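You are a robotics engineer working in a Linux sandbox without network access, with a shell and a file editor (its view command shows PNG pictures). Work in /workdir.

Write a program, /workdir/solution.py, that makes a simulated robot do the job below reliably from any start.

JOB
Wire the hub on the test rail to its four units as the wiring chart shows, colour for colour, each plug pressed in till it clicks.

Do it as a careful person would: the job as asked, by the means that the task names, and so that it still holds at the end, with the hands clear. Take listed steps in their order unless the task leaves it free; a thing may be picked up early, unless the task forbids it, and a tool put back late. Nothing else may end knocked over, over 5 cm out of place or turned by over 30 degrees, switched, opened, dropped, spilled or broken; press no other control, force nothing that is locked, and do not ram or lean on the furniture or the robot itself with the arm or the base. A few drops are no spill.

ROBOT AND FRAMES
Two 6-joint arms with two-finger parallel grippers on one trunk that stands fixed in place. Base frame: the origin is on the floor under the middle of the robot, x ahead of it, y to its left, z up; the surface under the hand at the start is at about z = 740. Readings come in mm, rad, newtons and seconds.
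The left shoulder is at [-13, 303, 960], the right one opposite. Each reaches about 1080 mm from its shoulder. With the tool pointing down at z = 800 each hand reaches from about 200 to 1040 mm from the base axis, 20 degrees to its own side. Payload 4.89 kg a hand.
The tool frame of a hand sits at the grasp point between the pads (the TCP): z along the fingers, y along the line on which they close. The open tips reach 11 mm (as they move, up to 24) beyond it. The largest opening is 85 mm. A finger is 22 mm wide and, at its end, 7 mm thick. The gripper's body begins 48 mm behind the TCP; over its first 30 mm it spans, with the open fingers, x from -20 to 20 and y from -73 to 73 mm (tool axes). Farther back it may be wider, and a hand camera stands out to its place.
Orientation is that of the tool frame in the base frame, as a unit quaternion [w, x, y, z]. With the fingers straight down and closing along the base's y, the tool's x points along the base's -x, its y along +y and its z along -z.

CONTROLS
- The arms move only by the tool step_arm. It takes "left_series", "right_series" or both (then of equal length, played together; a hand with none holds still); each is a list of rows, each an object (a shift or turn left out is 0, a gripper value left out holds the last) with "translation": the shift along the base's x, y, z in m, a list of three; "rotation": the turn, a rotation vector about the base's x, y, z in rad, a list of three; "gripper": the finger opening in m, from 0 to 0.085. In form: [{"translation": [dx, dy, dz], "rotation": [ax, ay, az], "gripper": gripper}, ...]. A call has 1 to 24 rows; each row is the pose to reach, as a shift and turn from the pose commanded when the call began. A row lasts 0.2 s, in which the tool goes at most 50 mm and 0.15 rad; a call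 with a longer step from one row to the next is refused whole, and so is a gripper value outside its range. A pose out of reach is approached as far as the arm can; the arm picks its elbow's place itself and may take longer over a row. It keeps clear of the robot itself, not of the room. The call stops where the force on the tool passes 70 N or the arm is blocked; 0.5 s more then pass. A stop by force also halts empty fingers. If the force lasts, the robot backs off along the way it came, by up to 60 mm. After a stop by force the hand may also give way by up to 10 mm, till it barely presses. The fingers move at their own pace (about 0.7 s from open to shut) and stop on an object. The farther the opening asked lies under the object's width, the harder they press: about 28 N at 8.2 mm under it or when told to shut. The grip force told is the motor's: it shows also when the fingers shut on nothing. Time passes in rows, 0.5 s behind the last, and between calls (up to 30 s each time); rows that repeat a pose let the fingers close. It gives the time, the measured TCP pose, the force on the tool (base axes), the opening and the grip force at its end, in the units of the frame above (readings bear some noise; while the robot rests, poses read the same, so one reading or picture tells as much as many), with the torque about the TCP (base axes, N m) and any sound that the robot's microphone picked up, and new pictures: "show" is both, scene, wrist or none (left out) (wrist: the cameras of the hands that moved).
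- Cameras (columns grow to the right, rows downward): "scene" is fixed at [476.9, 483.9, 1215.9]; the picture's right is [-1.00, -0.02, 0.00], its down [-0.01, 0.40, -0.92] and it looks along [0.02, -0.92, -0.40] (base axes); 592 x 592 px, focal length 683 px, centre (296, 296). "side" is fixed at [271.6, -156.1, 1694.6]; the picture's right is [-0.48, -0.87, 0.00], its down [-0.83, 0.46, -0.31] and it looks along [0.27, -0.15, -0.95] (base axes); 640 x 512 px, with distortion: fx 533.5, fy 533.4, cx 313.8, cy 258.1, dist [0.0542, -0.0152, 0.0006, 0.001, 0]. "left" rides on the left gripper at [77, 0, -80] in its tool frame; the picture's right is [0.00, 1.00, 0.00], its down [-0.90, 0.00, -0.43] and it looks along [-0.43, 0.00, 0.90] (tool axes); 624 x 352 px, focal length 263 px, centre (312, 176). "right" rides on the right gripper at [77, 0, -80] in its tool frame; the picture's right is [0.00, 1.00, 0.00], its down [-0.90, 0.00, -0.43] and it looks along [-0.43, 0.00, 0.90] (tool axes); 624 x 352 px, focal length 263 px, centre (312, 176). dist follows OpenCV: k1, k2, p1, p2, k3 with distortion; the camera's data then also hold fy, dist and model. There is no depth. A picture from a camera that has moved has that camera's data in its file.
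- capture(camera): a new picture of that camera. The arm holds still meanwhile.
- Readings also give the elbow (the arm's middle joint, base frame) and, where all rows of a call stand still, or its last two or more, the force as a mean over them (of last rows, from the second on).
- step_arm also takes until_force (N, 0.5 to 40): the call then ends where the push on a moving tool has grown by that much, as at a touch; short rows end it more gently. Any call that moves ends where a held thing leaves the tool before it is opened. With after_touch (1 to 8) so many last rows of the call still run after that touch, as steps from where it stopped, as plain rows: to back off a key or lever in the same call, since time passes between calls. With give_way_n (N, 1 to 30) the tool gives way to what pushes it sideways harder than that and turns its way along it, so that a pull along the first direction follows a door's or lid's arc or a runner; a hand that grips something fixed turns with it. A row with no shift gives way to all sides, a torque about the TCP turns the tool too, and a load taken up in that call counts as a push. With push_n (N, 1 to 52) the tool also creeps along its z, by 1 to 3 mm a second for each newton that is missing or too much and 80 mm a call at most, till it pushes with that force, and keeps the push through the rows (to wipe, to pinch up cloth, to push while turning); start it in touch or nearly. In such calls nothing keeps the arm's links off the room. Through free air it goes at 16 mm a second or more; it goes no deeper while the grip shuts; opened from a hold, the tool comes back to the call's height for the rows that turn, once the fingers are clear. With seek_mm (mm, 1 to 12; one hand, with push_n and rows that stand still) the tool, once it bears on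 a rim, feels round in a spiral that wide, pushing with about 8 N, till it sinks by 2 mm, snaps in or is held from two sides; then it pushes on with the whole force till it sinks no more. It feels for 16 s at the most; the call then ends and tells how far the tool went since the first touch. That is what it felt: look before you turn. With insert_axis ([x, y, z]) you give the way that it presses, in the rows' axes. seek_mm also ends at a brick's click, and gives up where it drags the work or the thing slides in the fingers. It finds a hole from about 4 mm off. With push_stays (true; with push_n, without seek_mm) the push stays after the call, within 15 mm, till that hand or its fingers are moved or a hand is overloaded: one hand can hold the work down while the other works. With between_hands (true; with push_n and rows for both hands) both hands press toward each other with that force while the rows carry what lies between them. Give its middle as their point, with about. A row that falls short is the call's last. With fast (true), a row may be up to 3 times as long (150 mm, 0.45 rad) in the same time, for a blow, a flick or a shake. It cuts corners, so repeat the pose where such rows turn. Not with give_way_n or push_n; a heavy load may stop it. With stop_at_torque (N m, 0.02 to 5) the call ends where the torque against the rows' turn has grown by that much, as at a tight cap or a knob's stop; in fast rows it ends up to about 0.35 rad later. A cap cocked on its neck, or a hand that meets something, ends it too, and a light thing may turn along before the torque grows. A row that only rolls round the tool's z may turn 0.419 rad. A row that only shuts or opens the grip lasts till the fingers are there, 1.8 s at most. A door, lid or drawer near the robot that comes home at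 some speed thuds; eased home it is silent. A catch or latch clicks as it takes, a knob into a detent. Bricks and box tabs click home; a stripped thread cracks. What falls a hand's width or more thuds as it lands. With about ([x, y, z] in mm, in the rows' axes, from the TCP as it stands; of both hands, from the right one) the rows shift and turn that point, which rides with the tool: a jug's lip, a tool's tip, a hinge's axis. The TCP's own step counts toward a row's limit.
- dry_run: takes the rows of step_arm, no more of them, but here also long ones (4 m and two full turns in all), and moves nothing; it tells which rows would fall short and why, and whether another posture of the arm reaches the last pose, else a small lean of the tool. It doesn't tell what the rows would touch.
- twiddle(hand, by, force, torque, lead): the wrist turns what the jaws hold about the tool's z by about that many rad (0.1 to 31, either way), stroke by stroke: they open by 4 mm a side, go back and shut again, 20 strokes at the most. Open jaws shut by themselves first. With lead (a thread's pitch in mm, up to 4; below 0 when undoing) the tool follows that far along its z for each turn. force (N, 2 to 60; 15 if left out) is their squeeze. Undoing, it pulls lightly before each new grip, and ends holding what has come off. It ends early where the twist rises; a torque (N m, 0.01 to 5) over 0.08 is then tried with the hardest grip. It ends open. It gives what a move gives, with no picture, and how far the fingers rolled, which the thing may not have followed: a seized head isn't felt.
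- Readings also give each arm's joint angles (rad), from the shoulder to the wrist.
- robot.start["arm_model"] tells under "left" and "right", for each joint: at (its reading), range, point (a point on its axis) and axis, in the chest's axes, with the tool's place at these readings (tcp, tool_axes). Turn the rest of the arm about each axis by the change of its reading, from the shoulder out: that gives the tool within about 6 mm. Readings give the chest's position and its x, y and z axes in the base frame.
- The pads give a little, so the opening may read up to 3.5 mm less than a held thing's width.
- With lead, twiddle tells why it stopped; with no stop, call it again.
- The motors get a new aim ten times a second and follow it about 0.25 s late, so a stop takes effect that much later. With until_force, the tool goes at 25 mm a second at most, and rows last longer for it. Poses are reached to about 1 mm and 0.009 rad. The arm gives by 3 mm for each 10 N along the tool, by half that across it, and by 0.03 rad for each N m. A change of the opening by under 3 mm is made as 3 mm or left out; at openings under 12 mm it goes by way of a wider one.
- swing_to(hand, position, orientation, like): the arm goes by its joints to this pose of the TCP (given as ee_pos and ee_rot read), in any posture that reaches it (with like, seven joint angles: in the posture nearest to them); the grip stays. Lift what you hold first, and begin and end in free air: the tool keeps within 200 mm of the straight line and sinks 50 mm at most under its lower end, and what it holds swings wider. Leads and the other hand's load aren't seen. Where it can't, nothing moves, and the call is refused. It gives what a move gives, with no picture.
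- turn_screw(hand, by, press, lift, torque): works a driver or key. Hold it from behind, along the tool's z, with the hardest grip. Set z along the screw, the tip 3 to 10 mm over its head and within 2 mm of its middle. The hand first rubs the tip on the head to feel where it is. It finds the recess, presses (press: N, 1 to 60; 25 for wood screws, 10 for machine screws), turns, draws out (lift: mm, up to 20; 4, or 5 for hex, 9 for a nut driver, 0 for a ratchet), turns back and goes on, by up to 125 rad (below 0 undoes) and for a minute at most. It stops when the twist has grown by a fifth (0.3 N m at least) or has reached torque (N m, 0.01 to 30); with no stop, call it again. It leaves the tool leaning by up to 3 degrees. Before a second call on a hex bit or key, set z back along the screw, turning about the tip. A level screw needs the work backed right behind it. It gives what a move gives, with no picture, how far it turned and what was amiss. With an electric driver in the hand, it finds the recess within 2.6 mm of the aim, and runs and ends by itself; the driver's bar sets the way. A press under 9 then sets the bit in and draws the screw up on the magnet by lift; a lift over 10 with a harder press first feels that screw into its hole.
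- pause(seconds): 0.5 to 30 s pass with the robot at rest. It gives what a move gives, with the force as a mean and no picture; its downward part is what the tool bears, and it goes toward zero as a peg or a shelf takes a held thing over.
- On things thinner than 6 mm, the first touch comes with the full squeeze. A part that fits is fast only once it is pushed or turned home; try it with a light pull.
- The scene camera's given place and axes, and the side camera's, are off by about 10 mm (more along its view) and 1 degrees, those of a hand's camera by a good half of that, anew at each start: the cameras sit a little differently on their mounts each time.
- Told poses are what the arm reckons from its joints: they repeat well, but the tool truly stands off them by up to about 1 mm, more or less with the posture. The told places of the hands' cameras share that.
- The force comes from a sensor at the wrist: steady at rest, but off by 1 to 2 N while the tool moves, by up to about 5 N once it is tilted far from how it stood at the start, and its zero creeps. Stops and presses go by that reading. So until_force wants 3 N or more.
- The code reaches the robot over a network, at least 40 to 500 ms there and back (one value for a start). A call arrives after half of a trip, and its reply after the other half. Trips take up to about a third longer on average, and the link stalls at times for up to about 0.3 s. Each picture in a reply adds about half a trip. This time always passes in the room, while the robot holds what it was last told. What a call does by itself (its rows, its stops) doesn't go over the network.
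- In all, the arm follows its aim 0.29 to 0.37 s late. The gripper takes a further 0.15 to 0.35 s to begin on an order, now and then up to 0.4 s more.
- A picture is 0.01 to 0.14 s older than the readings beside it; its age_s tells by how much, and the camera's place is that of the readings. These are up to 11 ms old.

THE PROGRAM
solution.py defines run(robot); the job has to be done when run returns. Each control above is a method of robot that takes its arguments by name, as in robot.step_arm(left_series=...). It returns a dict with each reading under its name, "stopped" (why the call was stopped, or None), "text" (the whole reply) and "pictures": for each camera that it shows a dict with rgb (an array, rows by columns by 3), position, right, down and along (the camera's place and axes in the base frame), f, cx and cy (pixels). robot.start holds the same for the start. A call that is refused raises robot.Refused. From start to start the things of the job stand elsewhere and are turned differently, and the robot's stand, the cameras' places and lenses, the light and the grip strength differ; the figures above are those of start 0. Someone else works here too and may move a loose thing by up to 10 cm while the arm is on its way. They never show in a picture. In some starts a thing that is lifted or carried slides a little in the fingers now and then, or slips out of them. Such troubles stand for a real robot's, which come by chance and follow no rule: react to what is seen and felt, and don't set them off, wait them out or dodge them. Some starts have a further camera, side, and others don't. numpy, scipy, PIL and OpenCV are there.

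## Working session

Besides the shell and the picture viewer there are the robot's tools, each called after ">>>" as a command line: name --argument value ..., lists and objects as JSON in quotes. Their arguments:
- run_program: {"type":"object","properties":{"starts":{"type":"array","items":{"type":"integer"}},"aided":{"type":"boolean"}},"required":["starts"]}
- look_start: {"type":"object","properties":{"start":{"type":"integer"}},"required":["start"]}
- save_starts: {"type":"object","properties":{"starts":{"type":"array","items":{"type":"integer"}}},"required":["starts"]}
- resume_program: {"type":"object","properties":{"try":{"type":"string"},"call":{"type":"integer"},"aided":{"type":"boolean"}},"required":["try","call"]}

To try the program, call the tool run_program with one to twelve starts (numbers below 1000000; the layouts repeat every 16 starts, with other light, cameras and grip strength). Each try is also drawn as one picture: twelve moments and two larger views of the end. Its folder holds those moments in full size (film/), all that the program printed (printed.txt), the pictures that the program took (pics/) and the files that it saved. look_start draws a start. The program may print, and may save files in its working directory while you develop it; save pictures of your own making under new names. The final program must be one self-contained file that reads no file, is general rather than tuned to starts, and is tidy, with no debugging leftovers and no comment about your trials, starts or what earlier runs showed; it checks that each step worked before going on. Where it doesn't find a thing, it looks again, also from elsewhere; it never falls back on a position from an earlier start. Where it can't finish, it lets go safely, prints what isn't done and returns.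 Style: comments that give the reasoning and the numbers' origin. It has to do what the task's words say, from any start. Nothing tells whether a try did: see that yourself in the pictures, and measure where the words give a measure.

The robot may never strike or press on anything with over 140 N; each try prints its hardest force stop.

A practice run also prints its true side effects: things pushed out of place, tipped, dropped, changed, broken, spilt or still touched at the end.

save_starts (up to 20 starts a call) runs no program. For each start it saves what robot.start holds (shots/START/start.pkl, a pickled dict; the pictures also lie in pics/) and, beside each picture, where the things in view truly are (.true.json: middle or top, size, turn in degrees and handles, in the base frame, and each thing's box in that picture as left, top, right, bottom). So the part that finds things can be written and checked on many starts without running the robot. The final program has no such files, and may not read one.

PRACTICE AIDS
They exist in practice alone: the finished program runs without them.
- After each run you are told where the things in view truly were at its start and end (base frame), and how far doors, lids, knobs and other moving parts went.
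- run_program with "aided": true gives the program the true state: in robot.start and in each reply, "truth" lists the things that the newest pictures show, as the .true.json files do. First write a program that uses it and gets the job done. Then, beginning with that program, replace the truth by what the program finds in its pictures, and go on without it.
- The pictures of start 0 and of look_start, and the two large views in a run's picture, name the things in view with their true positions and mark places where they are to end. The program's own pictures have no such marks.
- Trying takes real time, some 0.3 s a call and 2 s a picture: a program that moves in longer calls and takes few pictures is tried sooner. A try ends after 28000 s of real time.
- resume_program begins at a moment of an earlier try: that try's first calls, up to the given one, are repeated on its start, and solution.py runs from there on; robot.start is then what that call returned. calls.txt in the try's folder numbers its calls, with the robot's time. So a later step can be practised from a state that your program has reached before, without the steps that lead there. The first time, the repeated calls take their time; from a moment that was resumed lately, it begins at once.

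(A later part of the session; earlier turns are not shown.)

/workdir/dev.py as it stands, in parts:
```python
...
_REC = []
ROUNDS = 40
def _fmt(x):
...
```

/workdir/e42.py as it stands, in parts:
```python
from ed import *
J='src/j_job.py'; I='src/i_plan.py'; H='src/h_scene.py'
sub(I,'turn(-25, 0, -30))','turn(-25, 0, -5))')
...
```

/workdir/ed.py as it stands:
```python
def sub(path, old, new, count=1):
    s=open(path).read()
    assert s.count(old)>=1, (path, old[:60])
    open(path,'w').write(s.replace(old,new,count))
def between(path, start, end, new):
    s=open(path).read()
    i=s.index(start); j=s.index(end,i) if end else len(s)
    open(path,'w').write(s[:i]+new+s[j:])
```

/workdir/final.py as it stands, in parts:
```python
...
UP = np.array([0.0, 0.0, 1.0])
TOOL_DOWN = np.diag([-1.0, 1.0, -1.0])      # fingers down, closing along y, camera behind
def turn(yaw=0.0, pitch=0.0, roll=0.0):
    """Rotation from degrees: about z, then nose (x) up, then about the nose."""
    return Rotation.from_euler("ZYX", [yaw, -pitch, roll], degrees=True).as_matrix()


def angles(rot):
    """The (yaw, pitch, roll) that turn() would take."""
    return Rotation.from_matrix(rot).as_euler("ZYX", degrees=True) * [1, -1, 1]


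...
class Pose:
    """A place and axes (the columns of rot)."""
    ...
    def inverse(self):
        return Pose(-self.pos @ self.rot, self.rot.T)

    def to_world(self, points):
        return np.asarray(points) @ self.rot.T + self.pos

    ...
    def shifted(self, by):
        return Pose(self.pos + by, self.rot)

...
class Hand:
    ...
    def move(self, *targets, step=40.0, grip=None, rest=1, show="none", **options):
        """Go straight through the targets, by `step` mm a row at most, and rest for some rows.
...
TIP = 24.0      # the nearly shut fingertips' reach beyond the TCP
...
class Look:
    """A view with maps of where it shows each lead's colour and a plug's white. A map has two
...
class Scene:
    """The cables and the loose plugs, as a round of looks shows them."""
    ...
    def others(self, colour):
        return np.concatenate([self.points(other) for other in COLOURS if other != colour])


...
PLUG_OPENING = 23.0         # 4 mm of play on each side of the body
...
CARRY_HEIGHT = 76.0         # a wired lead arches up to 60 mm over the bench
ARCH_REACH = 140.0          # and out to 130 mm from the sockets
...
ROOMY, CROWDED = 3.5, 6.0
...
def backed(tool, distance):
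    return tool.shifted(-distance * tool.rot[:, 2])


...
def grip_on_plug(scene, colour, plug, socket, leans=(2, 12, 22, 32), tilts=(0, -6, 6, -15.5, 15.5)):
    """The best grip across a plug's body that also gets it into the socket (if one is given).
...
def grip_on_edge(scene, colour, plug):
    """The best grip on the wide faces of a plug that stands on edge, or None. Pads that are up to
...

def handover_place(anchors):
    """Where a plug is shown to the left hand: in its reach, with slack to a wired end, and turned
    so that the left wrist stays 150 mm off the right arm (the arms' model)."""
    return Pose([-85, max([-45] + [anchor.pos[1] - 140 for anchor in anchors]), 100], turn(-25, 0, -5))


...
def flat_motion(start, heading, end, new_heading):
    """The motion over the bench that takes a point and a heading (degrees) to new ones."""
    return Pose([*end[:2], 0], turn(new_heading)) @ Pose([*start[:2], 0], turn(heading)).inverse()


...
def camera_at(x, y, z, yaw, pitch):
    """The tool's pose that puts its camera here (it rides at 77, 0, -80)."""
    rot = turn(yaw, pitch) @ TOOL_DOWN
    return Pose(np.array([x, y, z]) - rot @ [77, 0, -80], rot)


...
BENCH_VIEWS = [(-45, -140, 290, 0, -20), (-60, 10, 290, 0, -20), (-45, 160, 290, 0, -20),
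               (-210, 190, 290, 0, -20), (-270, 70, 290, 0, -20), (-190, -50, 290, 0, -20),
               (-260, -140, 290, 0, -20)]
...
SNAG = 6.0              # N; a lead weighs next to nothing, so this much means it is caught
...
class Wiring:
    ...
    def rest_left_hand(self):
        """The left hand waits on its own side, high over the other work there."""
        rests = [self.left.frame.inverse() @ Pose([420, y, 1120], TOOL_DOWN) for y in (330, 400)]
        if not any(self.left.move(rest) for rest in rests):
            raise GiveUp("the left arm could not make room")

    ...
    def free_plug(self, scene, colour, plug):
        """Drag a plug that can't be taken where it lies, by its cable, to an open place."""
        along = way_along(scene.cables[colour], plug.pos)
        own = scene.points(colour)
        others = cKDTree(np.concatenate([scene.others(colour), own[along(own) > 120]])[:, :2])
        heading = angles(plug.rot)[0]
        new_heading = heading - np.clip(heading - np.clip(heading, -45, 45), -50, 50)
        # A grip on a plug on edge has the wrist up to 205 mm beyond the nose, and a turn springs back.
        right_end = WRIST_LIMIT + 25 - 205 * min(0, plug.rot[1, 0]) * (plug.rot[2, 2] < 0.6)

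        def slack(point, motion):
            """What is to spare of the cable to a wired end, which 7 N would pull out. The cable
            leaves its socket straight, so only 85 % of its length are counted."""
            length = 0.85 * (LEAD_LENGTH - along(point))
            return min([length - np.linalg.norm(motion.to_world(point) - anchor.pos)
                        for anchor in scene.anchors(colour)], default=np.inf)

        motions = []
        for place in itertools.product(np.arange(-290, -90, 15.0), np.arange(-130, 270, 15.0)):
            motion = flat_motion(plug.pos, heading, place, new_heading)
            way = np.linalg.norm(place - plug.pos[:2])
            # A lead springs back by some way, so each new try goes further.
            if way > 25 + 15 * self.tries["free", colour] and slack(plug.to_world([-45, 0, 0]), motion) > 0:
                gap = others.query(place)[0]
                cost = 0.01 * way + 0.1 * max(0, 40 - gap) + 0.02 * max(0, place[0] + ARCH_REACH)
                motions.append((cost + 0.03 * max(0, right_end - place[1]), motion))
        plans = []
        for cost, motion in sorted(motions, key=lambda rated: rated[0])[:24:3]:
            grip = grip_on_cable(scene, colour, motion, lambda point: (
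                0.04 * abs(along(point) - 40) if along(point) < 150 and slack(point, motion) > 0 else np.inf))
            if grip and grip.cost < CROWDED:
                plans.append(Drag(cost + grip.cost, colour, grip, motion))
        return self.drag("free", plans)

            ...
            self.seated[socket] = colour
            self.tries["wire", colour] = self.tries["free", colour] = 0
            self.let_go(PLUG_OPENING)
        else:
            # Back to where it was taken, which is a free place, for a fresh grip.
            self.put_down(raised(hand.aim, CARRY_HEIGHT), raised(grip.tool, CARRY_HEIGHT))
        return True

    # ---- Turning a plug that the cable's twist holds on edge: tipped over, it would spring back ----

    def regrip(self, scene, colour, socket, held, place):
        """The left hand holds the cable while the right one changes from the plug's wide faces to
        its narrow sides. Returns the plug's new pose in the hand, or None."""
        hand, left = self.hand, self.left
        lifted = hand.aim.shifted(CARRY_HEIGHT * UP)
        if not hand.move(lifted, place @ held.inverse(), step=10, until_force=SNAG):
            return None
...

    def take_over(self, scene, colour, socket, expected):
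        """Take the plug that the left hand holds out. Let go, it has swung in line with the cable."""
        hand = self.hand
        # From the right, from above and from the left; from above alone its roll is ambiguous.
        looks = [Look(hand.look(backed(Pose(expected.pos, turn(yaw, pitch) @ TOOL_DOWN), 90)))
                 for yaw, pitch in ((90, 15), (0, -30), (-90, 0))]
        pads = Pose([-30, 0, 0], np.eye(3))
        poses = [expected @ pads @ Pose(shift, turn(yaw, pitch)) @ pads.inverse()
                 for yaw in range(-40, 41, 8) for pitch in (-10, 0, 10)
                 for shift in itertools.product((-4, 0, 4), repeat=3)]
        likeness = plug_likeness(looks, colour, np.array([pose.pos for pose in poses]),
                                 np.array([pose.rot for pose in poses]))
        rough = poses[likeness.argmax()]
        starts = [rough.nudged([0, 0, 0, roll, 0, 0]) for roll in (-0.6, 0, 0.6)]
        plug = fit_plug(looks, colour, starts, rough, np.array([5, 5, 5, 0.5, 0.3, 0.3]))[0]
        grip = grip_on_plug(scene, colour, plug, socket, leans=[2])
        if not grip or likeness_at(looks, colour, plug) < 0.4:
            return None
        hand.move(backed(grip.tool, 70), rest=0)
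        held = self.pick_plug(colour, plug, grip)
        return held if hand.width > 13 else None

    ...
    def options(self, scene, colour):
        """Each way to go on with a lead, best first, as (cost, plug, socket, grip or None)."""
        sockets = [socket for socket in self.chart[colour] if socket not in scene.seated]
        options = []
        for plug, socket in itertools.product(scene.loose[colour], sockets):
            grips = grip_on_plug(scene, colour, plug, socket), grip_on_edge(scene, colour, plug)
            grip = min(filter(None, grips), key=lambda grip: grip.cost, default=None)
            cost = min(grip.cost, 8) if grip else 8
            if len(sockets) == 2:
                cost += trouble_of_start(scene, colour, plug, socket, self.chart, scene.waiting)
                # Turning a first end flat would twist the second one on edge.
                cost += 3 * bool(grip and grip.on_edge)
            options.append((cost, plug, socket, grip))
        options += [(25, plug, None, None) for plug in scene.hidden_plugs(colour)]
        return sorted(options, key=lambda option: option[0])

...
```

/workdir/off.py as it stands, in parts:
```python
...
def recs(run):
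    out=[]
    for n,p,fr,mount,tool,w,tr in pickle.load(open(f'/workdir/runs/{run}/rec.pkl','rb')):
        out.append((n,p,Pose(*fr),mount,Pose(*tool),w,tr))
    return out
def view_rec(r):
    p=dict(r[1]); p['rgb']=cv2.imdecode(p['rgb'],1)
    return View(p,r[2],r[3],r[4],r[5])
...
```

>>> resume_program --try "042_start166" --call 340 --aided true

```text
start 166: the program ran to its end; ended at 1369 s after 228 calls; force stops 0; side effects: none; picture: runs/043_start166/film.png
truly, at the start (base frame, mm): red signal lead middle [549.0, -304.0, 744.0]; red lead plug middle [640.0, -308.0, 745.0], turned -110.0 degrees; red lead plug middle [636.0, -357.0, 745.0], turned -111.0 degrees; yellow signal lead middle [497.0, -68.0, 743.0]; yellow lead plug middle [594.0, -61.0, 745.0], turned -100.0 degrees; yellow lead plug middle [585.0, -108.0, 745.0], turned -100.0 degrees; green signal lead middle [455.0, -440.0, 743.0]; green lead plug middle [535.0, -387.0, 745.0], turned -71.0 degrees; green lead plug middle [551.0, -432.0, 745.0], turned -71.0 degrees; blue signal lead middle [532.0, -246.0, 746.0]; blue lead plug middle [623.0, -235.0, 746.0], turned -93.0 degrees; blue lead plug middle [595.0, -187.0, 749.0], turned 172.0 degrees; tail servo middle [587.0, 78.0, 762.0], turned 0.0 degrees; tail servo middle [587.0, 130.0, 762.0], turned 0.0 degrees; servo arm middle [487.0, 181.0, 759.0], turned -90.0 degrees; thumb nut middle [487.0, 235.0, 764.0], turned -90.0 degrees
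truly, at the end (base frame, mm): red signal lead middle [604.0, -153.0, 772.0]; red lead plug middle [679.0, -252.0, 794.0], turned -92.0 degrees; red lead plug middle [679.0, -65.0, 794.0], turned -89.0 degrees; yellow signal lead middle [607.0, -218.0, 779.0]; yellow lead plug middle [679.0, -287.0, 794.0], turned -92.0 degrees; yellow lead plug middle [679.0, -145.0, 794.0], turned -89.0 degrees; green signal lead middle [596.0, -307.0, 783.0]; green lead plug middle [679.0, -219.0, 794.0], turned -89.0 degrees; green lead plug middle [679.0, -395.0, 794.0], turned -91.0 degrees; blue signal lead middle [548.0, -489.0, 768.0]; blue lead plug middle [479.0, -387.0, 749.0], turned 7.0 degrees; blue lead plug middle [679.0, -475.0, 794.0], turned 90.0 degrees; wiring chart middle [852.0, -311.0, 873.0], turned -93.0 degrees; servo arm middle [487.0, 289.0, 759.0], turned -90.0 degrees; thumb nut middle [487.0, 235.0, 764.0], turned -90.0 degrees; clamp bar middle [487.0, 385.0, 746.0], turned -90.0 degrees
```

```bash
cd /workdir; cut -c1-170 runs/043_start166/log.txt
```

```text
SURVEY call 14 looks 0 t 856.50 cpu 8 seated 6 LOST 
   [b [<-167.9,146.2,5.0|-2,-0,0> <-180.4,111.5,9.4|5,5,76>]]
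 >wire 14  blue <-180.4,111.5,9.4|5,5,76> TELEMETRY G(1.8 <-172.7,112.1,26.6|5,-30,0> EDGE)
    call 22 t 877.50 <-173.5,111.6,26.5|5,-29,-0> w 9.90 F [1.4, 0.6, 6.1]  
  =pick_plug 22 <-2.3,1.9,17.9|-180,-34,-108>
 >regrip 22  blue TELEMETRY <-2.3,0.0,17.9|0,34,0> <-85.0,-45.0,100.0|-25,-0,-5>
    call L 27 t 901.40 <-127.7,-20.5,107.7|2,38,-39> w 2.90 F [0.5, -2.8, 0.8]  
 >take_over 30  blue TELEMETRY <-85.0,-45.0,165.0|0,-0,15>
    call 41 t 937.50 <-93.7,-34.3,185.3|9,2,-30> w 15.70 F [-0.4, 1.1, -0.1]  
  =pick_plug 41 <-6.8,0.4,23.9|0,-2,-13>
 <take_over <-6.8,0.4,23.9|0,-2,-13>
    call L 43 t 943.80 <-232.0,56.0,290.8|-137,-14,-105> w 22.90 F [0.2, -3.8, -0.1] SHORT 
 <regrip <-6.8,0.4,23.9|0,-2,-13>
  =carry 46 True
  =line_up 47 [<-6.2,0.2,23.7|0,-2,-13> <-14.8,-199.9,77.3|0,2,-13>]
  =press 56 miss -6.9:3 -6.4:7 -5.7:11 -5.5:13 -5.3:18 yz [0.5, 0.5] [0.6, 1.8] w 15.10
  =line_up 58 [<-5.5,0.2,23.5|0,-3,-13> <-14.7,-200.0,76.8|1,3,-13>]
  =press 66 miss -7.2:4 -6.8:6 -6.3:11 -6.2:16 yz [0.3, 1.2] [1.5, 3.4] w 15.10
  =line_up 68 [<-5.5,0.2,23.3|0,-2,-13> <-14.2,-199.9,76.7|0,2,-13>]
  =press 77 miss -7.1:4 -6.8:6 -6.2:9 -6.0:13 -5.9:17 yz [0.3, 0.3] [0.1, 2.2] w 15.10
  =line_up 79 [<-5.3,0.3,23.3|-0,-4,-16> <-15.1,-199.1,76.5|1,4,-16>]
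  =press 86 miss -7.2:5 -6.8:7 -6.6:12 yz [0.4, 0.4] [1.7, 1.9] w 15.10
  =line_up 88 [<-5.2,0.1,23.3|0,-5,-13> <-15.3,-200.0,76.4|1,5,-13>]
  =press 95 miss -7.6:4 -7.4:11 -7.3:15 yz [0.0, 0.2] [-0.6, 1.9] w 15.10
  =line_up 97 [<-5.0,0.3,23.4|0,-6,-13> <-15.2,-200.1,76.4|1,5,-13>]
  =press 104 miss -7.7:2 -7.3:3 -7.1:7 -6.9:13 yz [-0.5, 0.1] [-0.2, 1.9] w 15.10
  =line_up 106 [None None]
 >put_down 106 <-36.5,-193.8,99.3|1,5,-13> <-132.6,115.7,96.8|5,-30,0>
    call 110 t 1086.60 <-132.5,115.3,34.0|5,-30,0> w 15.10 F [0.8, 0.1, 1.1]  9 : the force on the tool changed by as muc 
SURVEY call 121 looks 25 t 1107.80 cpu 3 seated 6  
   [b [<-146.0,30.9,5.0|-42,-0,0> <-134.0,100.6,9.2|18,0,71>]]
 >drag 122 G(1.1 <-284.0,97.0,26.6|90,-30,0>)
    call 128 t 1126.40 <-283.9,96.7,26.5|90,-30,-0> w 2.30 F [-0.1, 0.5, 0.5]  
SURVEY call 141 looks 32 t 1155.00 cpu 3 seated 6  
   [b [<-180.8,50.6,5.0|-29,-0,0> <-179.7,89.9,8.8|12,-0,73>]]
 >wire 141  blue <-179.7,89.9,8.8|12,-0,73> TELEMETRY G(1.8 <-170.5,91.8,26.3|12,-35,0> EDGE)
    call 150 t 1174.00 <-171.2,91.1,26.2|12,-35,0> w 9.90 F [0.6, -0.2, 1.0]  
  =pick_plug 150 <-3.1,1.9,18.6|-180,-36,-111>
 >regrip 150  blue TELEMETRY <-3.1,0.0,18.6|0,36,0> <-85.0,-45.0,100.0|-25,-0,-5>
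    call L 155 t 1197.10 <-127.7,-20.8,107.1|2,38,-39> w 2.90 F [0.7, -1.2, 0.4]  
 >take_over 158  blue TELEMETRY <-85.0,-45.0,165.0|0,-0,15>
    call 169 t 1233.40 <-93.6,-33.9,185.3|5,2,-30> w 15.70 F [0.0, 0.8, -0.0]  
  =pick_plug 169 <-6.4,0.4,23.3|0,-1,-12>
 <take_over <-6.4,0.4,23.3|0,-1,-12>
    call L 171 t 1239.80 <-232.9,55.2,297.5|-137,-14,-105> w 22.90 F [0.2, -2.9, -0.2] SHORT 
 <regrip <-6.4,0.4,23.3|0,-1,-12>
  =carry 174 True
  =line_up 175 [<-5.4,0.2,23.0|0,-1,-12> <-13.7,-200.3,76.6|0,1,-12>]
  =press 185 CLICK -7.9:2 -6.7:5 -6.6:7 -6.1:12 -4.4:11 -3.9:13 -1.8:14 yz [0.5, 0.4] [0.1, 0.6] w 15.70
SURVEY call 196 looks 45 t 1294.80 cpu 2 seated 7  
   [b [<-101.2,-66.5,9.2|65,-1,-65>]]
 >free_plug 196  blue <-101.2,-66.5,9.2|65,-1,-65>
 >drag 197 G(1.5 <-126.7,-126.9,26.3|66,-15,0>)
    call 203 t 1312.20 <-126.0,-127.0,26.3|66,-15,0> w 2.90 F [-0.2, 0.2, -0.1]  
SURVEY call 216 looks 52 t 1340.10 cpu 2 seated 7  
   [b [<-160.1,-97.9,9.1|88,-2,-69>]]
 >free_plug 216  blue <-160.1,-97.9,9.1|88,-2,-69>
 >drag 217 G(0.7 <-160.3,-138.0,26.3|-86,15,0>)
    call 223 t 1357.50 <-160.5,-137.5,26.2|-86,15,-0> w 2.90 F [-0.4, -0.0, 0.2]  
END real 280.61 MB 356 grip [36.90]
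```

```bash
cd /workdir; cat > e43.py <<'EOF'
from ed import *
J='src/j_job.py'; I='src/i_plan.py'; H='src/h_scene.py'
sub(I,'''def handover_place''','''def best_grip(scene, colour, plug, socket):
    grips = grip_on_plug(scene, colour, plug, socket), grip_on_edge(scene, colour, plug)
    return min(filter(None, grips), key=lambda grip: grip.cost, default=None)


def handover_place''')
sub(I,'turn(-25, 0, -5))','turn(-25))')
sub(J,'''            grips = grip_on_plug(scene, colour, plug, socket), grip_on_edge(scene, colour, plug)
            grip = min(filter(None, grips), key=lambda grip: grip.cost, default=None)
''','''            grip = best_grip(scene, colour, plug, socket)
''')
between(J,'''        # A grip on a plug on edge has''','''
        def slack''','')
between(J,'''        for place in itertools.product(np.arange(-290''','''        plans = []''','''        for place in itertools.product(np.arange(-290, -90, 20.0), np.arange(-130, 270, 20.0)):
            motion = flat_motion(plug.pos, heading, place, new_heading)
            way = np.linalg.norm(place - plug.pos[:2])
            # A lead springs back by some way, so each new try goes further. The plug may lose all
            # of its turn again, so it has to be fit to take without it.
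            if way > 25 + 15 * self.tries["free", colour] and slack(plug.to_world([-45, 0, 0]), motion) > 0:
                gap = others.query(place)[0]
                cost = 0.01 * way + 0.1 * max(0, 40 - gap) + 0.02 * max(0, place[0] + ARCH_REACH)
                grip = best_grip(scene, colour, Pose([*place, min(plug.pos[2], 9)], plug.rot), None)
                motions.append((cost + 0.5 * min(grip.cost if grip else np.inf, CROWDED), motion))
''')
sub(J,'[:24:3]','[:16:2]')
between(J,'''    # ---- Turning a plug that''','''    def take_over''','''    # ---- A plug that its cable's twist holds on edge; tipped over, it would spring back ----

    def regrip(self, scene, colour, socket, held, place):
        """The left hand holds the cable while the right one changes from the plug's wide faces to
        its narrow sides. Returns the plug's new pose in the hand, or None."""
        hand, left = self.hand, self.left
        lifted = hand.aim.shifted(CARRY_HEIGHT * UP)
        if not hand.move(lifted, place @ held.inverse(), step=10, until_force=SNAG):
            return None
        # From behind and from the left, 40 mm from the plug's middle, the tips 12 mm past the cable.
        rot = turn(pitch=45) @ TOOL_DOWN
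        behind = Pose([-40, 0, 0] + (12 - TIP) * rot[:, 2], rot)
        pinch, held = place @ Pose(np.zeros(3), turn(roll=-30)) @ behind, None
        if (left.move(backed(pinch, 100), grip=PLUG_OPENING, rest=0)
                and left.move(pinch, step=10, until_force=SNAG)
                and left.move(grip=0, rest=7) and 1 < left.width < 7):
            self.leave_to_left()
            # The bend that lay flat now hangs down, and that turns the plug flat. The left hand swings
            # out from under the right camera; with the lift its forearm stays 80 mm over the bench.
            shown = Pose(place.pos + 65 * UP, np.eye(3))
            if left.move(shown @ Pose(np.zeros(3), turn(roll=-70)) @ behind, until_force=SNAG):
                held = self.take_over(scene, colour, socket, shown)
            if not held:
                self.leave_to_left()
                hand.move(camera_at(*BENCH_VIEWS[0]))
                left.move(pinch, pinch.shifted([-70, 0, -55]), step=10, until_force=SNAG)
        left.move(grip=PLUG_OPENING, rest=5)
        left.move(backed(left.aim, 160), step=15, rest=0)
        self.rest_left_hand()
        return held

    def leave_to_left(self):
        """Open the right hand and take it back and up, clear of the plug that the left one holds."""
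        back = backed(self.hand.aim, 45)
        self.hand.move(grip=PLUG_OPENING, rest=5)
        self.hand.move(back, back.shifted(100 * UP), step=15, rest=0)

''')
sub(J,'''                # Turning a first end flat would twist the second one on edge.
                cost += 3 * bool(grip and grip.on_edge)
''','''                cost += 3 * bool(grip and grip.on_edge)     # that takes a change of hands
''')
EOF
python e43.py; sed -i 's/^ROUNDS = 40/ROUNDS = 45/' dev.py; ./build.sh; awk 'length>110' final.py
cat > t59.py <<'EOF'
from off import *
import sys
R=recs('043_start166'); ALL={s:c for c,ss in {'red': ['RECEIVER', 'HUB 2'], 'yellow': ['AIRSPEED', 'HUB 3'], 'green': ['HUB 1', 'COMPASS'], 'blue': ['HUB 4', 'TELEMETRY']}.items() for s in ss}
class R0: start={'right_ee_rot':[0,0,1,0],'right_ee_pos':[0,0,0],'left_ee_rot':[0,0,1,0],'left_ee_pos':[0,0,0]}
job=Wiring(R0())
def drag(p,plans):
    for d in sorted(plans,key=lambda d:d.cost)[:3]: print(round(d.cost,1),d.motion.to_world(plug.pos).round(),d.grip.lift)
job.drag=drag
for n in (45,52):
    s=Scene([Look(view_rec(r)) for r in R[n:n+7]],ALL,R[n][2].inverse()); plug=s.loose['blue'][0]
    g=best_grip(s,'blue',plug,'HUB 4'); print(plug.pos.round(),angles(plug.rot).round(),g and (g.cost,g.on_edge))
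    t=time.time(); job.free_plug(s,'blue',plug); print(time.time()-t)
EOF
python t59.py | tail
```

```text
[-101.  -67.    9.] [ 65.  -1. -65.] (np.float64(17.204414274318985), True)
3.3 [-170. -130.    9.] 6
3.3 [-190.  -90.    9.] 6
3.4 [-190. -130.    9.] 6
0.8518359661102295
[-160.  -98.    9.] [ 88.  -2. -69.] (np.float64(4.416891611800219), True)
2.0 [-190.  -70.    9.] 6
2.1 [-210.  -90.    9.] 6
2.1 [-190.  -90.    9.] 6
0.2435770034790039
```

>>> run_program --starts '[118,134,150,166,182,198,102,6]' --aided true

```text
start 118: the program ran to its end; ended at 1198 s after 443 calls; force stops 0; side effects: none; picture: runs/044_start118/film.png
truly, at the start (base frame, mm): red signal lead middle [549.0, -304.0, 744.0]; red lead plug middle [640.0, -308.0, 745.0], turned -110.0 degrees; red lead plug middle [636.0, -357.0, 745.0], turned -111.0 degrees; yellow signal lead middle [497.0, -68.0, 743.0]; yellow lead plug middle [594.0, -61.0, 745.0], turned -100.0 degrees; yellow lead plug middle [585.0, -108.0, 745.0], turned -100.0 degrees; green signal lead middle [455.0, -440.0, 743.0]; green lead plug middle [535.0, -387.0, 745.0], turned -71.0 degrees; green lead plug middle [551.0, -432.0, 745.0], turned -71.0 degrees; blue signal lead middle [532.0, -246.0, 746.0]; blue lead plug middle [623.0, -235.0, 746.0], turned -93.0 degrees; blue lead plug middle [595.0, -187.0, 749.0], turned 172.0 degrees; tail servo middle [587.0, 78.0, 762.0], turned 0.0 degrees; tail servo middle [587.0, 130.0, 762.0], turned 0.0 degrees; servo arm middle [487.0, 181.0, 759.0], turned -90.0 degrees; thumb nut middle [487.0, 235.0, 764.0], turned -90.0 degrees
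truly, at the end (base frame, mm): red signal lead middle [605.0, -150.0, 771.0]; red lead plug middle [679.0, -252.0, 793.0], turned -93.0 degrees; red lead plug middle [679.0, -65.0, 794.0], turned -88.0 degrees; yellow signal lead middle [605.0, -218.0, 783.0]; yellow lead plug middle [679.0, -287.0, 794.0], turned -91.0 degrees; yellow lead plug middle [679.0, -145.0, 794.0], turned -90.0 degrees; green signal lead middle [596.0, -307.0, 780.0]; green lead plug middle [679.0, -219.0, 794.0], turned -89.0 degrees; green lead plug middle [679.0, -395.0, 794.0], turned -91.0 degrees; blue signal lead middle [593.0, -393.0, 786.0]; blue lead plug middle [679.0, -321.0, 794.0], turned -90.0 degrees; blue lead plug middle [679.0, -475.0, 794.0], turned 89.0 degrees; wiring chart middle [852.0, -311.0, 873.0], turned -93.0 degrees; servo arm middle [487.0, 289.0, 759.0], turned -90.0 degrees; thumb nut middle [487.0, 235.0, 764.0], turned -90.0 degrees; clamp bar middle [487.0, 385.0, 746.0], turned -90.0 degrees

start 134: the program ran to its end; ended at 1918 s after 773 calls; force stops 0; side effects: none; picture: runs/044_start134/film.png
truly, at the start (base frame, mm): red signal lead middle [549.0, -304.0, 744.0]; red lead plug middle [640.0, -308.0, 745.0], turned -110.0 degrees; red lead plug middle [636.0, -357.0, 745.0], turned -111.0 degrees; yellow signal lead middle [497.0, -68.0, 743.0]; yellow lead plug middle [594.0, -61.0, 745.0], turned -100.0 degrees; yellow lead plug middle [585.0, -108.0, 745.0], turned -100.0 degrees; green signal lead middle [455.0, -440.0, 743.0]; green lead plug middle [535.0, -387.0, 745.0], turned -71.0 degrees; green lead plug middle [551.0, -432.0, 745.0], turned -71.0 degrees; blue signal lead middle [532.0,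 -246.0, 746.0]; blue lead plug middle [623.0, -235.0, 746.0], turned -93.0 degrees; blue lead plug middle [595.0, -187.0, 749.0], turned 172.0 degrees; tail servo middle [587.0, 78.0, 762.0], turned 0.0 degrees; tail servo middle [587.0, 130.0, 762.0], turned 0.0 degrees; servo arm middle [487.0, 181.0, 759.0], turned -90.0 degrees; thumb nut middle [487.0, 235.0, 764.0], turned -90.0 degrees
truly, at the end (base frame, mm): red signal lead middle [598.0, -162.0, 788.0]; red lead plug middle [679.0, -253.0, 794.0], turned 89.0 degrees; red lead plug middle [679.0, -65.0, 794.0], turned -90.0 degrees; yellow signal lead middle [603.0, -215.0, 774.0]; yellow lead plug middle [679.0, -286.0, 794.0], turned -91.0 degrees; yellow lead plug middle [678.0, -146.0, 794.0], turned -85.0 degrees; green signal lead middle [597.0, -306.0, 777.0]; green lead plug middle [679.0, -219.0, 794.0], turned -88.0 degrees; green lead plug middle [679.0, -394.0, 794.0], turned -92.0 degrees; blue signal lead middle [620.0, -398.0, 781.0]; blue lead plug middle [679.0, -321.0, 795.0], turned -89.0 degrees; blue lead plug middle [679.0, -475.0, 794.0], turned 89.0 degrees; wiring chart middle [852.0, -311.0, 873.0], turned -93.0 degrees; servo arm middle [487.0, 289.0, 759.0], turned -90.0 degrees; thumb nut middle [487.0, 235.0, 764.0], turned -90.0 degrees; clamp bar middle [487.0, 385.0, 746.0], turned -90.0 degrees

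start 150: the program ran to its end; ended at 2880 s after 1090 calls; force stops 0; side effects: none; picture: runs/044_start150/film.png
truly, at the start (base frame, mm): red signal lead middle [549.0, -304.0, 744.0]; red lead plug middle [640.0, -308.0, 745.0], turned -110.0 degrees; red lead plug middle [636.0, -357.0, 745.0], turned -111.0 degrees; yellow signal lead middle [497.0, -68.0, 743.0]; yellow lead plug middle [594.0, -61.0, 745.0], turned -100.0 degrees; yellow lead plug middle [585.0, -108.0, 745.0], turned -100.0 degrees; green signal lead middle [455.0, -440.0, 743.0]; green lead plug middle [535.0, -387.0, 745.0], turned -71.0 degrees; green lead plug middle [551.0, -432.0, 745.0], turned -71.0 degrees; blue signal lead middle [532.0, -246.0, 746.0]; blue lead plug middle [623.0, -235.0, 746.0], turned -93.0 degrees; blue lead plug middle [595.0, -187.0, 749.0], turned 172.0 degrees; tail servo middle [587.0, 78.0, 762.0], turned 0.0 degrees; tail servo middle [587.0, 130.0, 762.0], turned 0.0 degrees; servo arm middle [487.0, 181.0, 759.0], turned -90.0 degrees; thumb nut middle [487.0, 235.0, 764.0], turned -90.0 degrees
truly, at the end (base frame, mm): red signal lead middle [609.0, -154.0, 776.0]; red lead plug middle [679.0, -252.0, 794.0], turned -92.0 degrees; red lead plug middle [679.0, -65.0, 794.0], turned -90.0 degrees; yellow signal lead middle [606.0, -218.0, 781.0]; yellow lead plug middle [679.0, -286.0, 794.0], turned -92.0 degrees; yellow lead plug middle [679.0, -145.0, 794.0], turned -89.0 degrees; green signal lead middle [600.0, -304.0, 769.0]; green lead plug middle [679.0, -219.0, 794.0], turned -89.0 degrees; green lead plug middle [678.0, -394.0, 794.0], turned -96.0 degrees; blue signal lead middle [605.0, -381.0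, 780.0]; blue lead plug middle [679.0, -322.0, 794.0], turned -86.0 degrees; blue lead plug middle [679.0, -475.0, 794.0], turned 89.0 degrees; wiring chart middle [852.0, -311.0, 873.0], turned -93.0 degrees; servo arm middle [487.0, 289.0, 759.0], turned -90.0 degrees; thumb nut middle [487.0, 235.0, 764.0], turned -90.0 degrees; clamp bar middle [487.0, 385.0, 746.0], turned -90.0 degrees

start 166: the program ran to its end; ended at 1094 s after 443 calls; force stops 0; side effects: none; picture: runs/044_start166/film.png
truly, at the start (base frame, mm): red signal lead middle [549.0, -304.0, 744.0]; red lead plug middle [640.0, -308.0, 745.0], turned -110.0 degrees; red lead plug middle [636.0, -357.0, 745.0], turned -111.0 degrees; yellow signal lead middle [497.0, -68.0, 743.0]; yellow lead plug middle [594.0, -61.0, 745.0], turned -100.0 degrees; yellow lead plug middle [585.0, -108.0, 745.0], turned -100.0 degrees; green signal lead middle [455.0, -440.0, 743.0]; green lead plug middle [535.0, -387.0, 745.0], turned -71.0 degrees; green lead plug middle [551.0, -432.0, 745.0], turned -71.0 degrees; blue signal lead middle [532.0, -246.0, 746.0]; blue lead plug middle [623.0, -235.0, 746.0], turned -93.0 degrees; blue lead plug middle [595.0, -187.0, 749.0], turned 172.0 degrees; tail servo middle [587.0, 78.0, 762.0], turned 0.0 degrees; tail servo middle [587.0, 130.0, 762.0], turned 0.0 degrees; servo arm middle [487.0, 181.0, 759.0], turned -90.0 degrees; thumb nut middle [487.0, 235.0, 764.0], turned -90.0 degrees
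truly, at the end (base frame, mm): red signal lead middle [605.0, -152.0, 771.0]; red lead plug middle [679.0, -253.0, 794.0], turned -92.0 degrees; red lead plug middle [679.0, -65.0, 794.0], turned -88.0 degrees; yellow signal lead middle [607.0, -216.0, 779.0]; yellow lead plug middle [679.0, -286.0, 794.0], turned -94.0 degrees; yellow lead plug middle [679.0, -145.0, 794.0], turned -90.0 degrees; green signal lead middle [595.0, -307.0, 782.0]; green lead plug middle [679.0, -219.0, 794.0], turned -87.0 degrees; green lead plug middle [679.0, -395.0, 794.0], turned -92.0 degrees; blue signal lead middle [593.0, -392.0, 787.0]; blue lead plug middle [679.0, -321.0, 794.0], turned -90.0 degrees; blue lead plug middle [679.0, -475.0, 794.0], turned 89.0 degrees; wiring chart middle [852.0, -311.0, 873.0], turned -93.0 degrees; servo arm middle [487.0, 289.0, 759.0], turned -90.0 degrees; thumb nut middle [487.0, 235.0, 764.0], turned -90.0 degrees; clamp bar middle [487.0, 385.0, 746.0], turned -90.0 degrees

start 182: the program ran to its end; ended at 2619 s after 1090 calls; force stops 0; side effects: none; picture: runs/044_start182/film.png
truly, at the start (base frame, mm): red signal lead middle [549.0, -304.0, 744.0]; red lead plug middle [640.0, -308.0, 745.0], turned -110.0 degrees; red lead plug middle [636.0, -357.0, 745.0], turned -111.0 degrees; yellow signal lead middle [497.0, -68.0, 743.0]; yellow lead plug middle [594.0, -61.0, 745.0], turned -100.0 degrees; yellow lead plug middle [585.0, -108.0, 745.0], turned -100.0 degrees; green signal lead middle [455.0, -440.0, 743.0]; green lead plug middle [535.0, -387.0, 745.0], turned -71.0 degrees; green lead plug middle [551.0, -432.0, 745.0], turned -71.0 degrees; blue signal lead middle [532.0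, -246.0, 746.0]; blue lead plug middle [623.0, -235.0, 746.0], turned -93.0 degrees; blue lead plug middle [595.0, -187.0, 749.0], turned 172.0 degrees; tail servo middle [587.0, 78.0, 762.0], turned 0.0 degrees; tail servo middle [587.0, 130.0, 762.0], turned 0.0 degrees; servo arm middle [487.0, 181.0, 759.0], turned -90.0 degrees; thumb nut middle [487.0, 235.0, 764.0], turned -90.0 degrees
truly, at the end (base frame, mm): red signal lead middle [596.0, -160.0, 783.0]; red lead plug middle [679.0, -65.0, 794.0], turned -88.0 degrees; red lead plug middle [679.0, -253.0, 794.0], turned -91.0 degrees; yellow signal lead middle [608.0, -218.0, 777.0]; yellow lead plug middle [679.0, -286.0, 794.0], turned -91.0 degrees; yellow lead plug middle [679.0, -145.0, 794.0], turned -89.0 degrees; green signal lead middle [596.0, -308.0, 777.0]; green lead plug middle [679.0, -219.0, 794.0], turned -88.0 degrees; green lead plug middle [679.0, -394.0, 793.0], turned -91.0 degrees; blue signal lead middle [595.0, -397.0, 782.0]; blue lead plug middle [679.0, -475.0, 794.0], turned 90.0 degrees; blue lead plug middle [679.0, -321.0, 794.0], turned -90.0 degrees; wiring chart middle [852.0, -311.0, 873.0], turned -93.0 degrees; servo arm middle [487.0, 289.0, 759.0], turned -90.0 degrees; thumb nut middle [487.0, 235.0, 764.0], turned -90.0 degrees; clamp bar middle [487.0, 385.0, 746.0], turned -90.0 degrees

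start 198: the program ran to its end; ended at 3482 s after 1382 calls; force stops 0; side effects: none; picture: runs/044_start198/film.png
truly, at the start (base frame, mm): red signal lead middle [549.0, -304.0, 744.0]; red lead plug middle [640.0, -308.0, 745.0], turned -110.0 degrees; red lead plug middle [636.0, -357.0, 745.0], turned -111.0 degrees; yellow signal lead middle [497.0, -68.0, 743.0]; yellow lead plug middle [594.0, -61.0, 745.0], turned -100.0 degrees; yellow lead plug middle [585.0, -108.0, 745.0], turned -100.0 degrees; green signal lead middle [455.0, -440.0, 743.0]; green lead plug middle [535.0, -387.0, 745.0], turned -71.0 degrees; green lead plug middle [551.0, -432.0, 745.0], turned -71.0 degrees; blue signal lead middle [532.0, -246.0, 746.0]; blue lead plug middle [623.0, -235.0, 746.0], turned -93.0 degrees; blue lead plug middle [595.0, -187.0, 749.0], turned 172.0 degrees; tail servo middle [587.0, 78.0, 762.0], turned 0.0 degrees; tail servo middle [587.0, 130.0, 762.0], turned 0.0 degrees; servo arm middle [487.0, 181.0, 759.0], turned -90.0 degrees; thumb nut middle [487.0, 235.0, 764.0], turned -90.0 degrees
truly, at the end (base frame, mm): red signal lead middle [603.0, -164.0, 773.0]; red lead plug middle [679.0, -253.0, 794.0], turned -90.0 degrees; red lead plug middle [677.0, -67.0, 794.0], turned -81.0 degrees; yellow signal lead middle [606.0, -220.0, 778.0]; yellow lead plug middle [679.0, -287.0, 794.0], turned -91.0 degrees; yellow lead plug middle [679.0, -146.0, 794.0], turned -86.0 degrees; green signal lead middle [595.0, -306.0, 781.0]; green lead plug middle [679.0, -219.0, 794.0], turned -89.0 degrees; green lead plug middle [679.0, -395.0, 793.0], turned -91.0 degrees; blue signal lead middle [585.0, -428.0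, 761.0]; blue lead plug middle [604.0, -402.0, 749.0], turned -2.0 degrees; blue lead plug middle [679.0, -475.0, 794.0], turned 89.0 degrees; wiring chart middle [852.0, -311.0, 873.0], turned -93.0 degrees; servo arm middle [487.0, 289.0, 759.0], turned -90.0 degrees; thumb nut middle [487.0, 235.0, 764.0], turned -90.0 degrees; clamp bar middle [487.0, 385.0, 746.0], turned -90.0 degrees
Not done: no way was found to go on - still empty: HUB 4

start 102: the program ran to its end; ended at 2729 s after 1093 calls; force stops 2, the hardest at 88 N; side effects: none; picture: runs/044_start102/film.png
truly, at the start (base frame, mm): red signal lead middle [549.0, -304.0, 744.0]; red lead plug middle [640.0, -308.0, 745.0], turned -110.0 degrees; red lead plug middle [636.0, -357.0, 745.0], turned -111.0 degrees; yellow signal lead middle [497.0, -68.0, 743.0]; yellow lead plug middle [594.0, -61.0, 745.0], turned -100.0 degrees; yellow lead plug middle [585.0, -108.0, 745.0], turned -100.0 degrees; green signal lead middle [455.0, -440.0, 743.0]; green lead plug middle [535.0, -387.0, 745.0], turned -71.0 degrees; green lead plug middle [551.0, -432.0, 745.0], turned -71.0 degrees; blue signal lead middle [532.0, -246.0, 746.0]; blue lead plug middle [623.0, -235.0, 746.0], turned -93.0 degrees; blue lead plug middle [595.0, -187.0, 749.0], turned 172.0 degrees; tail servo middle [587.0, 78.0, 762.0], turned 0.0 degrees; tail servo middle [587.0, 130.0, 762.0], turned 0.0 degrees; servo arm middle [487.0, 181.0, 759.0], turned -90.0 degrees; thumb nut middle [487.0, 235.0, 764.0], turned -90.0 degrees
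truly, at the end (base frame, mm): red signal lead middle [605.0, -156.0, 774.0]; red lead plug middle [679.0, -253.0, 794.0], turned -91.0 degrees; red lead plug middle [678.0, -66.0, 794.0], turned -86.0 degrees; yellow signal lead middle [606.0, -217.0, 783.0]; yellow lead plug middle [679.0, -286.0, 794.0], turned -91.0 degrees; yellow lead plug middle [679.0, -145.0, 794.0], turned -90.0 degrees; green signal lead middle [595.0, -308.0, 787.0]; green lead plug middle [679.0, -219.0, 794.0], turned -89.0 degrees; green lead plug middle [679.0, -395.0, 795.0], turned -90.0 degrees; blue signal lead middle [431.0, -248.0, 744.0]; blue lead plug middle [521.0, -271.0, 745.0], turned -112.0 degrees; blue lead plug middle [519.0, -233.0, 749.0], turned 114.0 degrees; tail servo middle [587.0, 78.0, 762.0], turned 0.0 degrees; tail servo middle [587.0, 130.0, 762.0], turned 0.0 degrees; wiring chart middle [852.0, -311.0, 873.0], turned -93.0 degrees; servo arm middle [487.0, 181.0, 759.0], turned -90.0 degrees
Not done: no way was found to go on - still empty: HUB 4, TELEMETRY

start 6: the program ran to its end; ended at 30 s after 8 calls; force stops 0; side effects: none; picture: runs/044_start6/film.png
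truly, at the start (base frame, mm): red signal lead middle [549.0, -304.0, 744.0]; red lead plug middle [640.0, -308.0, 745.0], turned -110.0 degrees; red lead plug middle [636.0, -357.0, 745.0], turned -111.0 degrees; yellow signal lead middle [497.0, -68.0, 743.0]; yellow lead plug middle [594.0, -61.0, 745.0], turned -100.0 degrees; yellow lead plug middle [585.0, -108.0, 745.0], turned -100.0 degrees; green signal lead middle [455.0, -440.0, 743.0]; green lead plug middle [535.0, -387.0, 745.0], turned -71.0 degrees; green lead plug middle [551.0, -432.0, 745.0], turned -71.0 degrees; blue signal lead middle [532.0, -246.0, 746.0]; blue lead plug middle [623.0, -235.0, 746.0], turned -93.0 degrees; blue lead plug middle [595.0, -187.0, 749.0], turned 172.0 degrees; tail servo middle [587.0, 78.0, 762.0], turned 0.0 degrees; tail servo middle [587.0, 130.0, 762.0], turned 0.0 degrees; servo arm middle [487.0, 181.0, 759.0], turned -90.0 degrees; thumb nut middle [487.0, 235.0, 764.0], turned -90.0 degrees
truly, at the end (base frame, mm): red signal lead middle [549.0, -304.0, 744.0]; red lead plug middle [640.0, -308.0, 745.0], turned -110.0 degrees; red lead plug middle [636.0, -357.0, 745.0], turned -111.0 degrees; yellow signal lead middle [497.0, -68.0, 743.0]; yellow lead plug middle [594.0, -61.0, 745.0], turned -100.0 degrees; yellow lead plug middle [585.0, -108.0, 745.0], turned -100.0 degrees; green signal lead middle [455.0, -440.0, 743.0]; green lead plug middle [535.0, -387.0, 745.0], turned -71.0 degrees; green lead plug middle [551.0, -432.0, 745.0], turned -71.0 degrees; blue signal lead middle [532.0, -246.0, 746.0]; blue lead plug middle [623.0, -235.0, 746.0], turned -93.0 degrees; blue lead plug middle [595.0, -187.0, 749.0], turned 172.0 degrees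; tail servo middle [587.0, 78.0, 762.0], turned 0.0 degrees; tail servo middle [587.0, 130.0, 762.0], turned 0.0 degrees; wiring chart middle [852.0, -311.0, 873.0], turned -93.0 degrees; servo arm middle [487.0, 289.0, 759.0], turned -90.0 degrees
Not done: the test rail was not found - still empty: RECEIVER, AIRSPEED, HUB 1, HUB 2, HUB 3, HUB 4, COMPASS, TELEMETRY
```

```bash
cd /workdir; python sm.py 044 | cut -c1-900
```

```text
044_start102 d d d d r>H2! d free:r r>REC(2.9)[carry] r>REC! d g>H1[line] y>AIR! y>H3! free:g g>H1! g>COM!19 free:b free:b Eb>TEL regrip take_overxxxxxx[line] Eb>TEL[pick] lay_anew[pick] lay_anew[pick] lay_anew[pick] lay_anew[pick] lay_anew[pick] Eb>TEL[pick] Eb>TEL[pick] free:b Eb>TEL[pick] Eb>TEL[pick] free:b b>H4[pick] Eb>TEL[pick] lay_anew[pick] lay_anew[pick] lay_anew[pick] lay_anew[pick] lay_anew[pick] Eb>TEL[pick] Eb>TEL[pick] free:b Eb>TEL[pick] Eb>TEL[pick] 1413
044_start118 d d d d r>H2! d r>REC(3.0)! d g>H1! g>COM! y>AIR! y>H3! Eb>TEL(2.6) regrip take_over! free:b b>H4! 720.
044_start134 d d d d y>AIR! y>H3! r>H2! d r>REC! d POP LOST free:r free:r POP LOST d LOST d free:y POP y>H3! g>H1! g>COM! r>H2! free:r Er>REC regrip take_over! free:b free:b lay_anew Eb>TEL regrip take_over! b>H4xx! 1226
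044_start150 d d d d r>H2! d r>REC! d POP LOST free:r free:r free:r free:r r>REC[pick] r>REC[pick] free:r r>REC! g>H1! g>COM! y>AIR! y>H3! Eb>TEL regrip take_over[pick] free:b free:b Eb>H4(4.7) regrip take_over! Eb>TEL(2.9) regrip take_over free:b free:b free:b b>TEL(5.8)xxxxxx[line] b>TEL[pick] free:b free:b lay_anew POP LOST Eb>TEL regrip take_overx[line] d Eb>TEL regrip take_over! free:b b>H4! 1596
044_start166 d d d d y>AIR! y>H3! r>H2! d r>REC! d g>H1! g>COM! Eb>TEL regrip take_over! free:b b>H4! 691.
044_start182 d d d d y>AIR! y>H3! g>H1! g>COM! free:r free:r r>REC! d free:r free:r free:r free:r r>H2! free:b free:b lay_anew free:b b>TEL! b>H4xxxxxxx free:b Eb>H4(2.8) regrip take_over free:b free:b free:b free:b lay_anew POP LOST b>TEL! free:b free:b free:b free:b free:b lay_anew POP LOST b>TELx! b>H4(3.3)! 1498
044_start198 d d d d y>AIR! y>H3! r>H2! d free:r r>REC! d POP LOST r>REC! g>H1! g>COM! free:b b>TEL! free:b POP POP LOST d free:b Eb>H4 regrip take_over Eb>H4 regrip take_over free:b Eb>H4 regrip take_over Eb>H4 regrip take_over free:b free:b lay_anew POP LOST g>COM! g>H1! Eb>TEL regrip take_over! free:b~ free:b~ lay_anew POP LOST free:b free:b lay_anew Eb>TEL(2.6) regrip take_over! free:b LOST g>COM POPxx! free:b POP LOST g>H1! Eb>H4(2.7) regrip take_over free:b free:b Eb>H4 regrip take_over free:b Eb>H4(4.0) regrip take_over 1979
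044_start6  33.2
```

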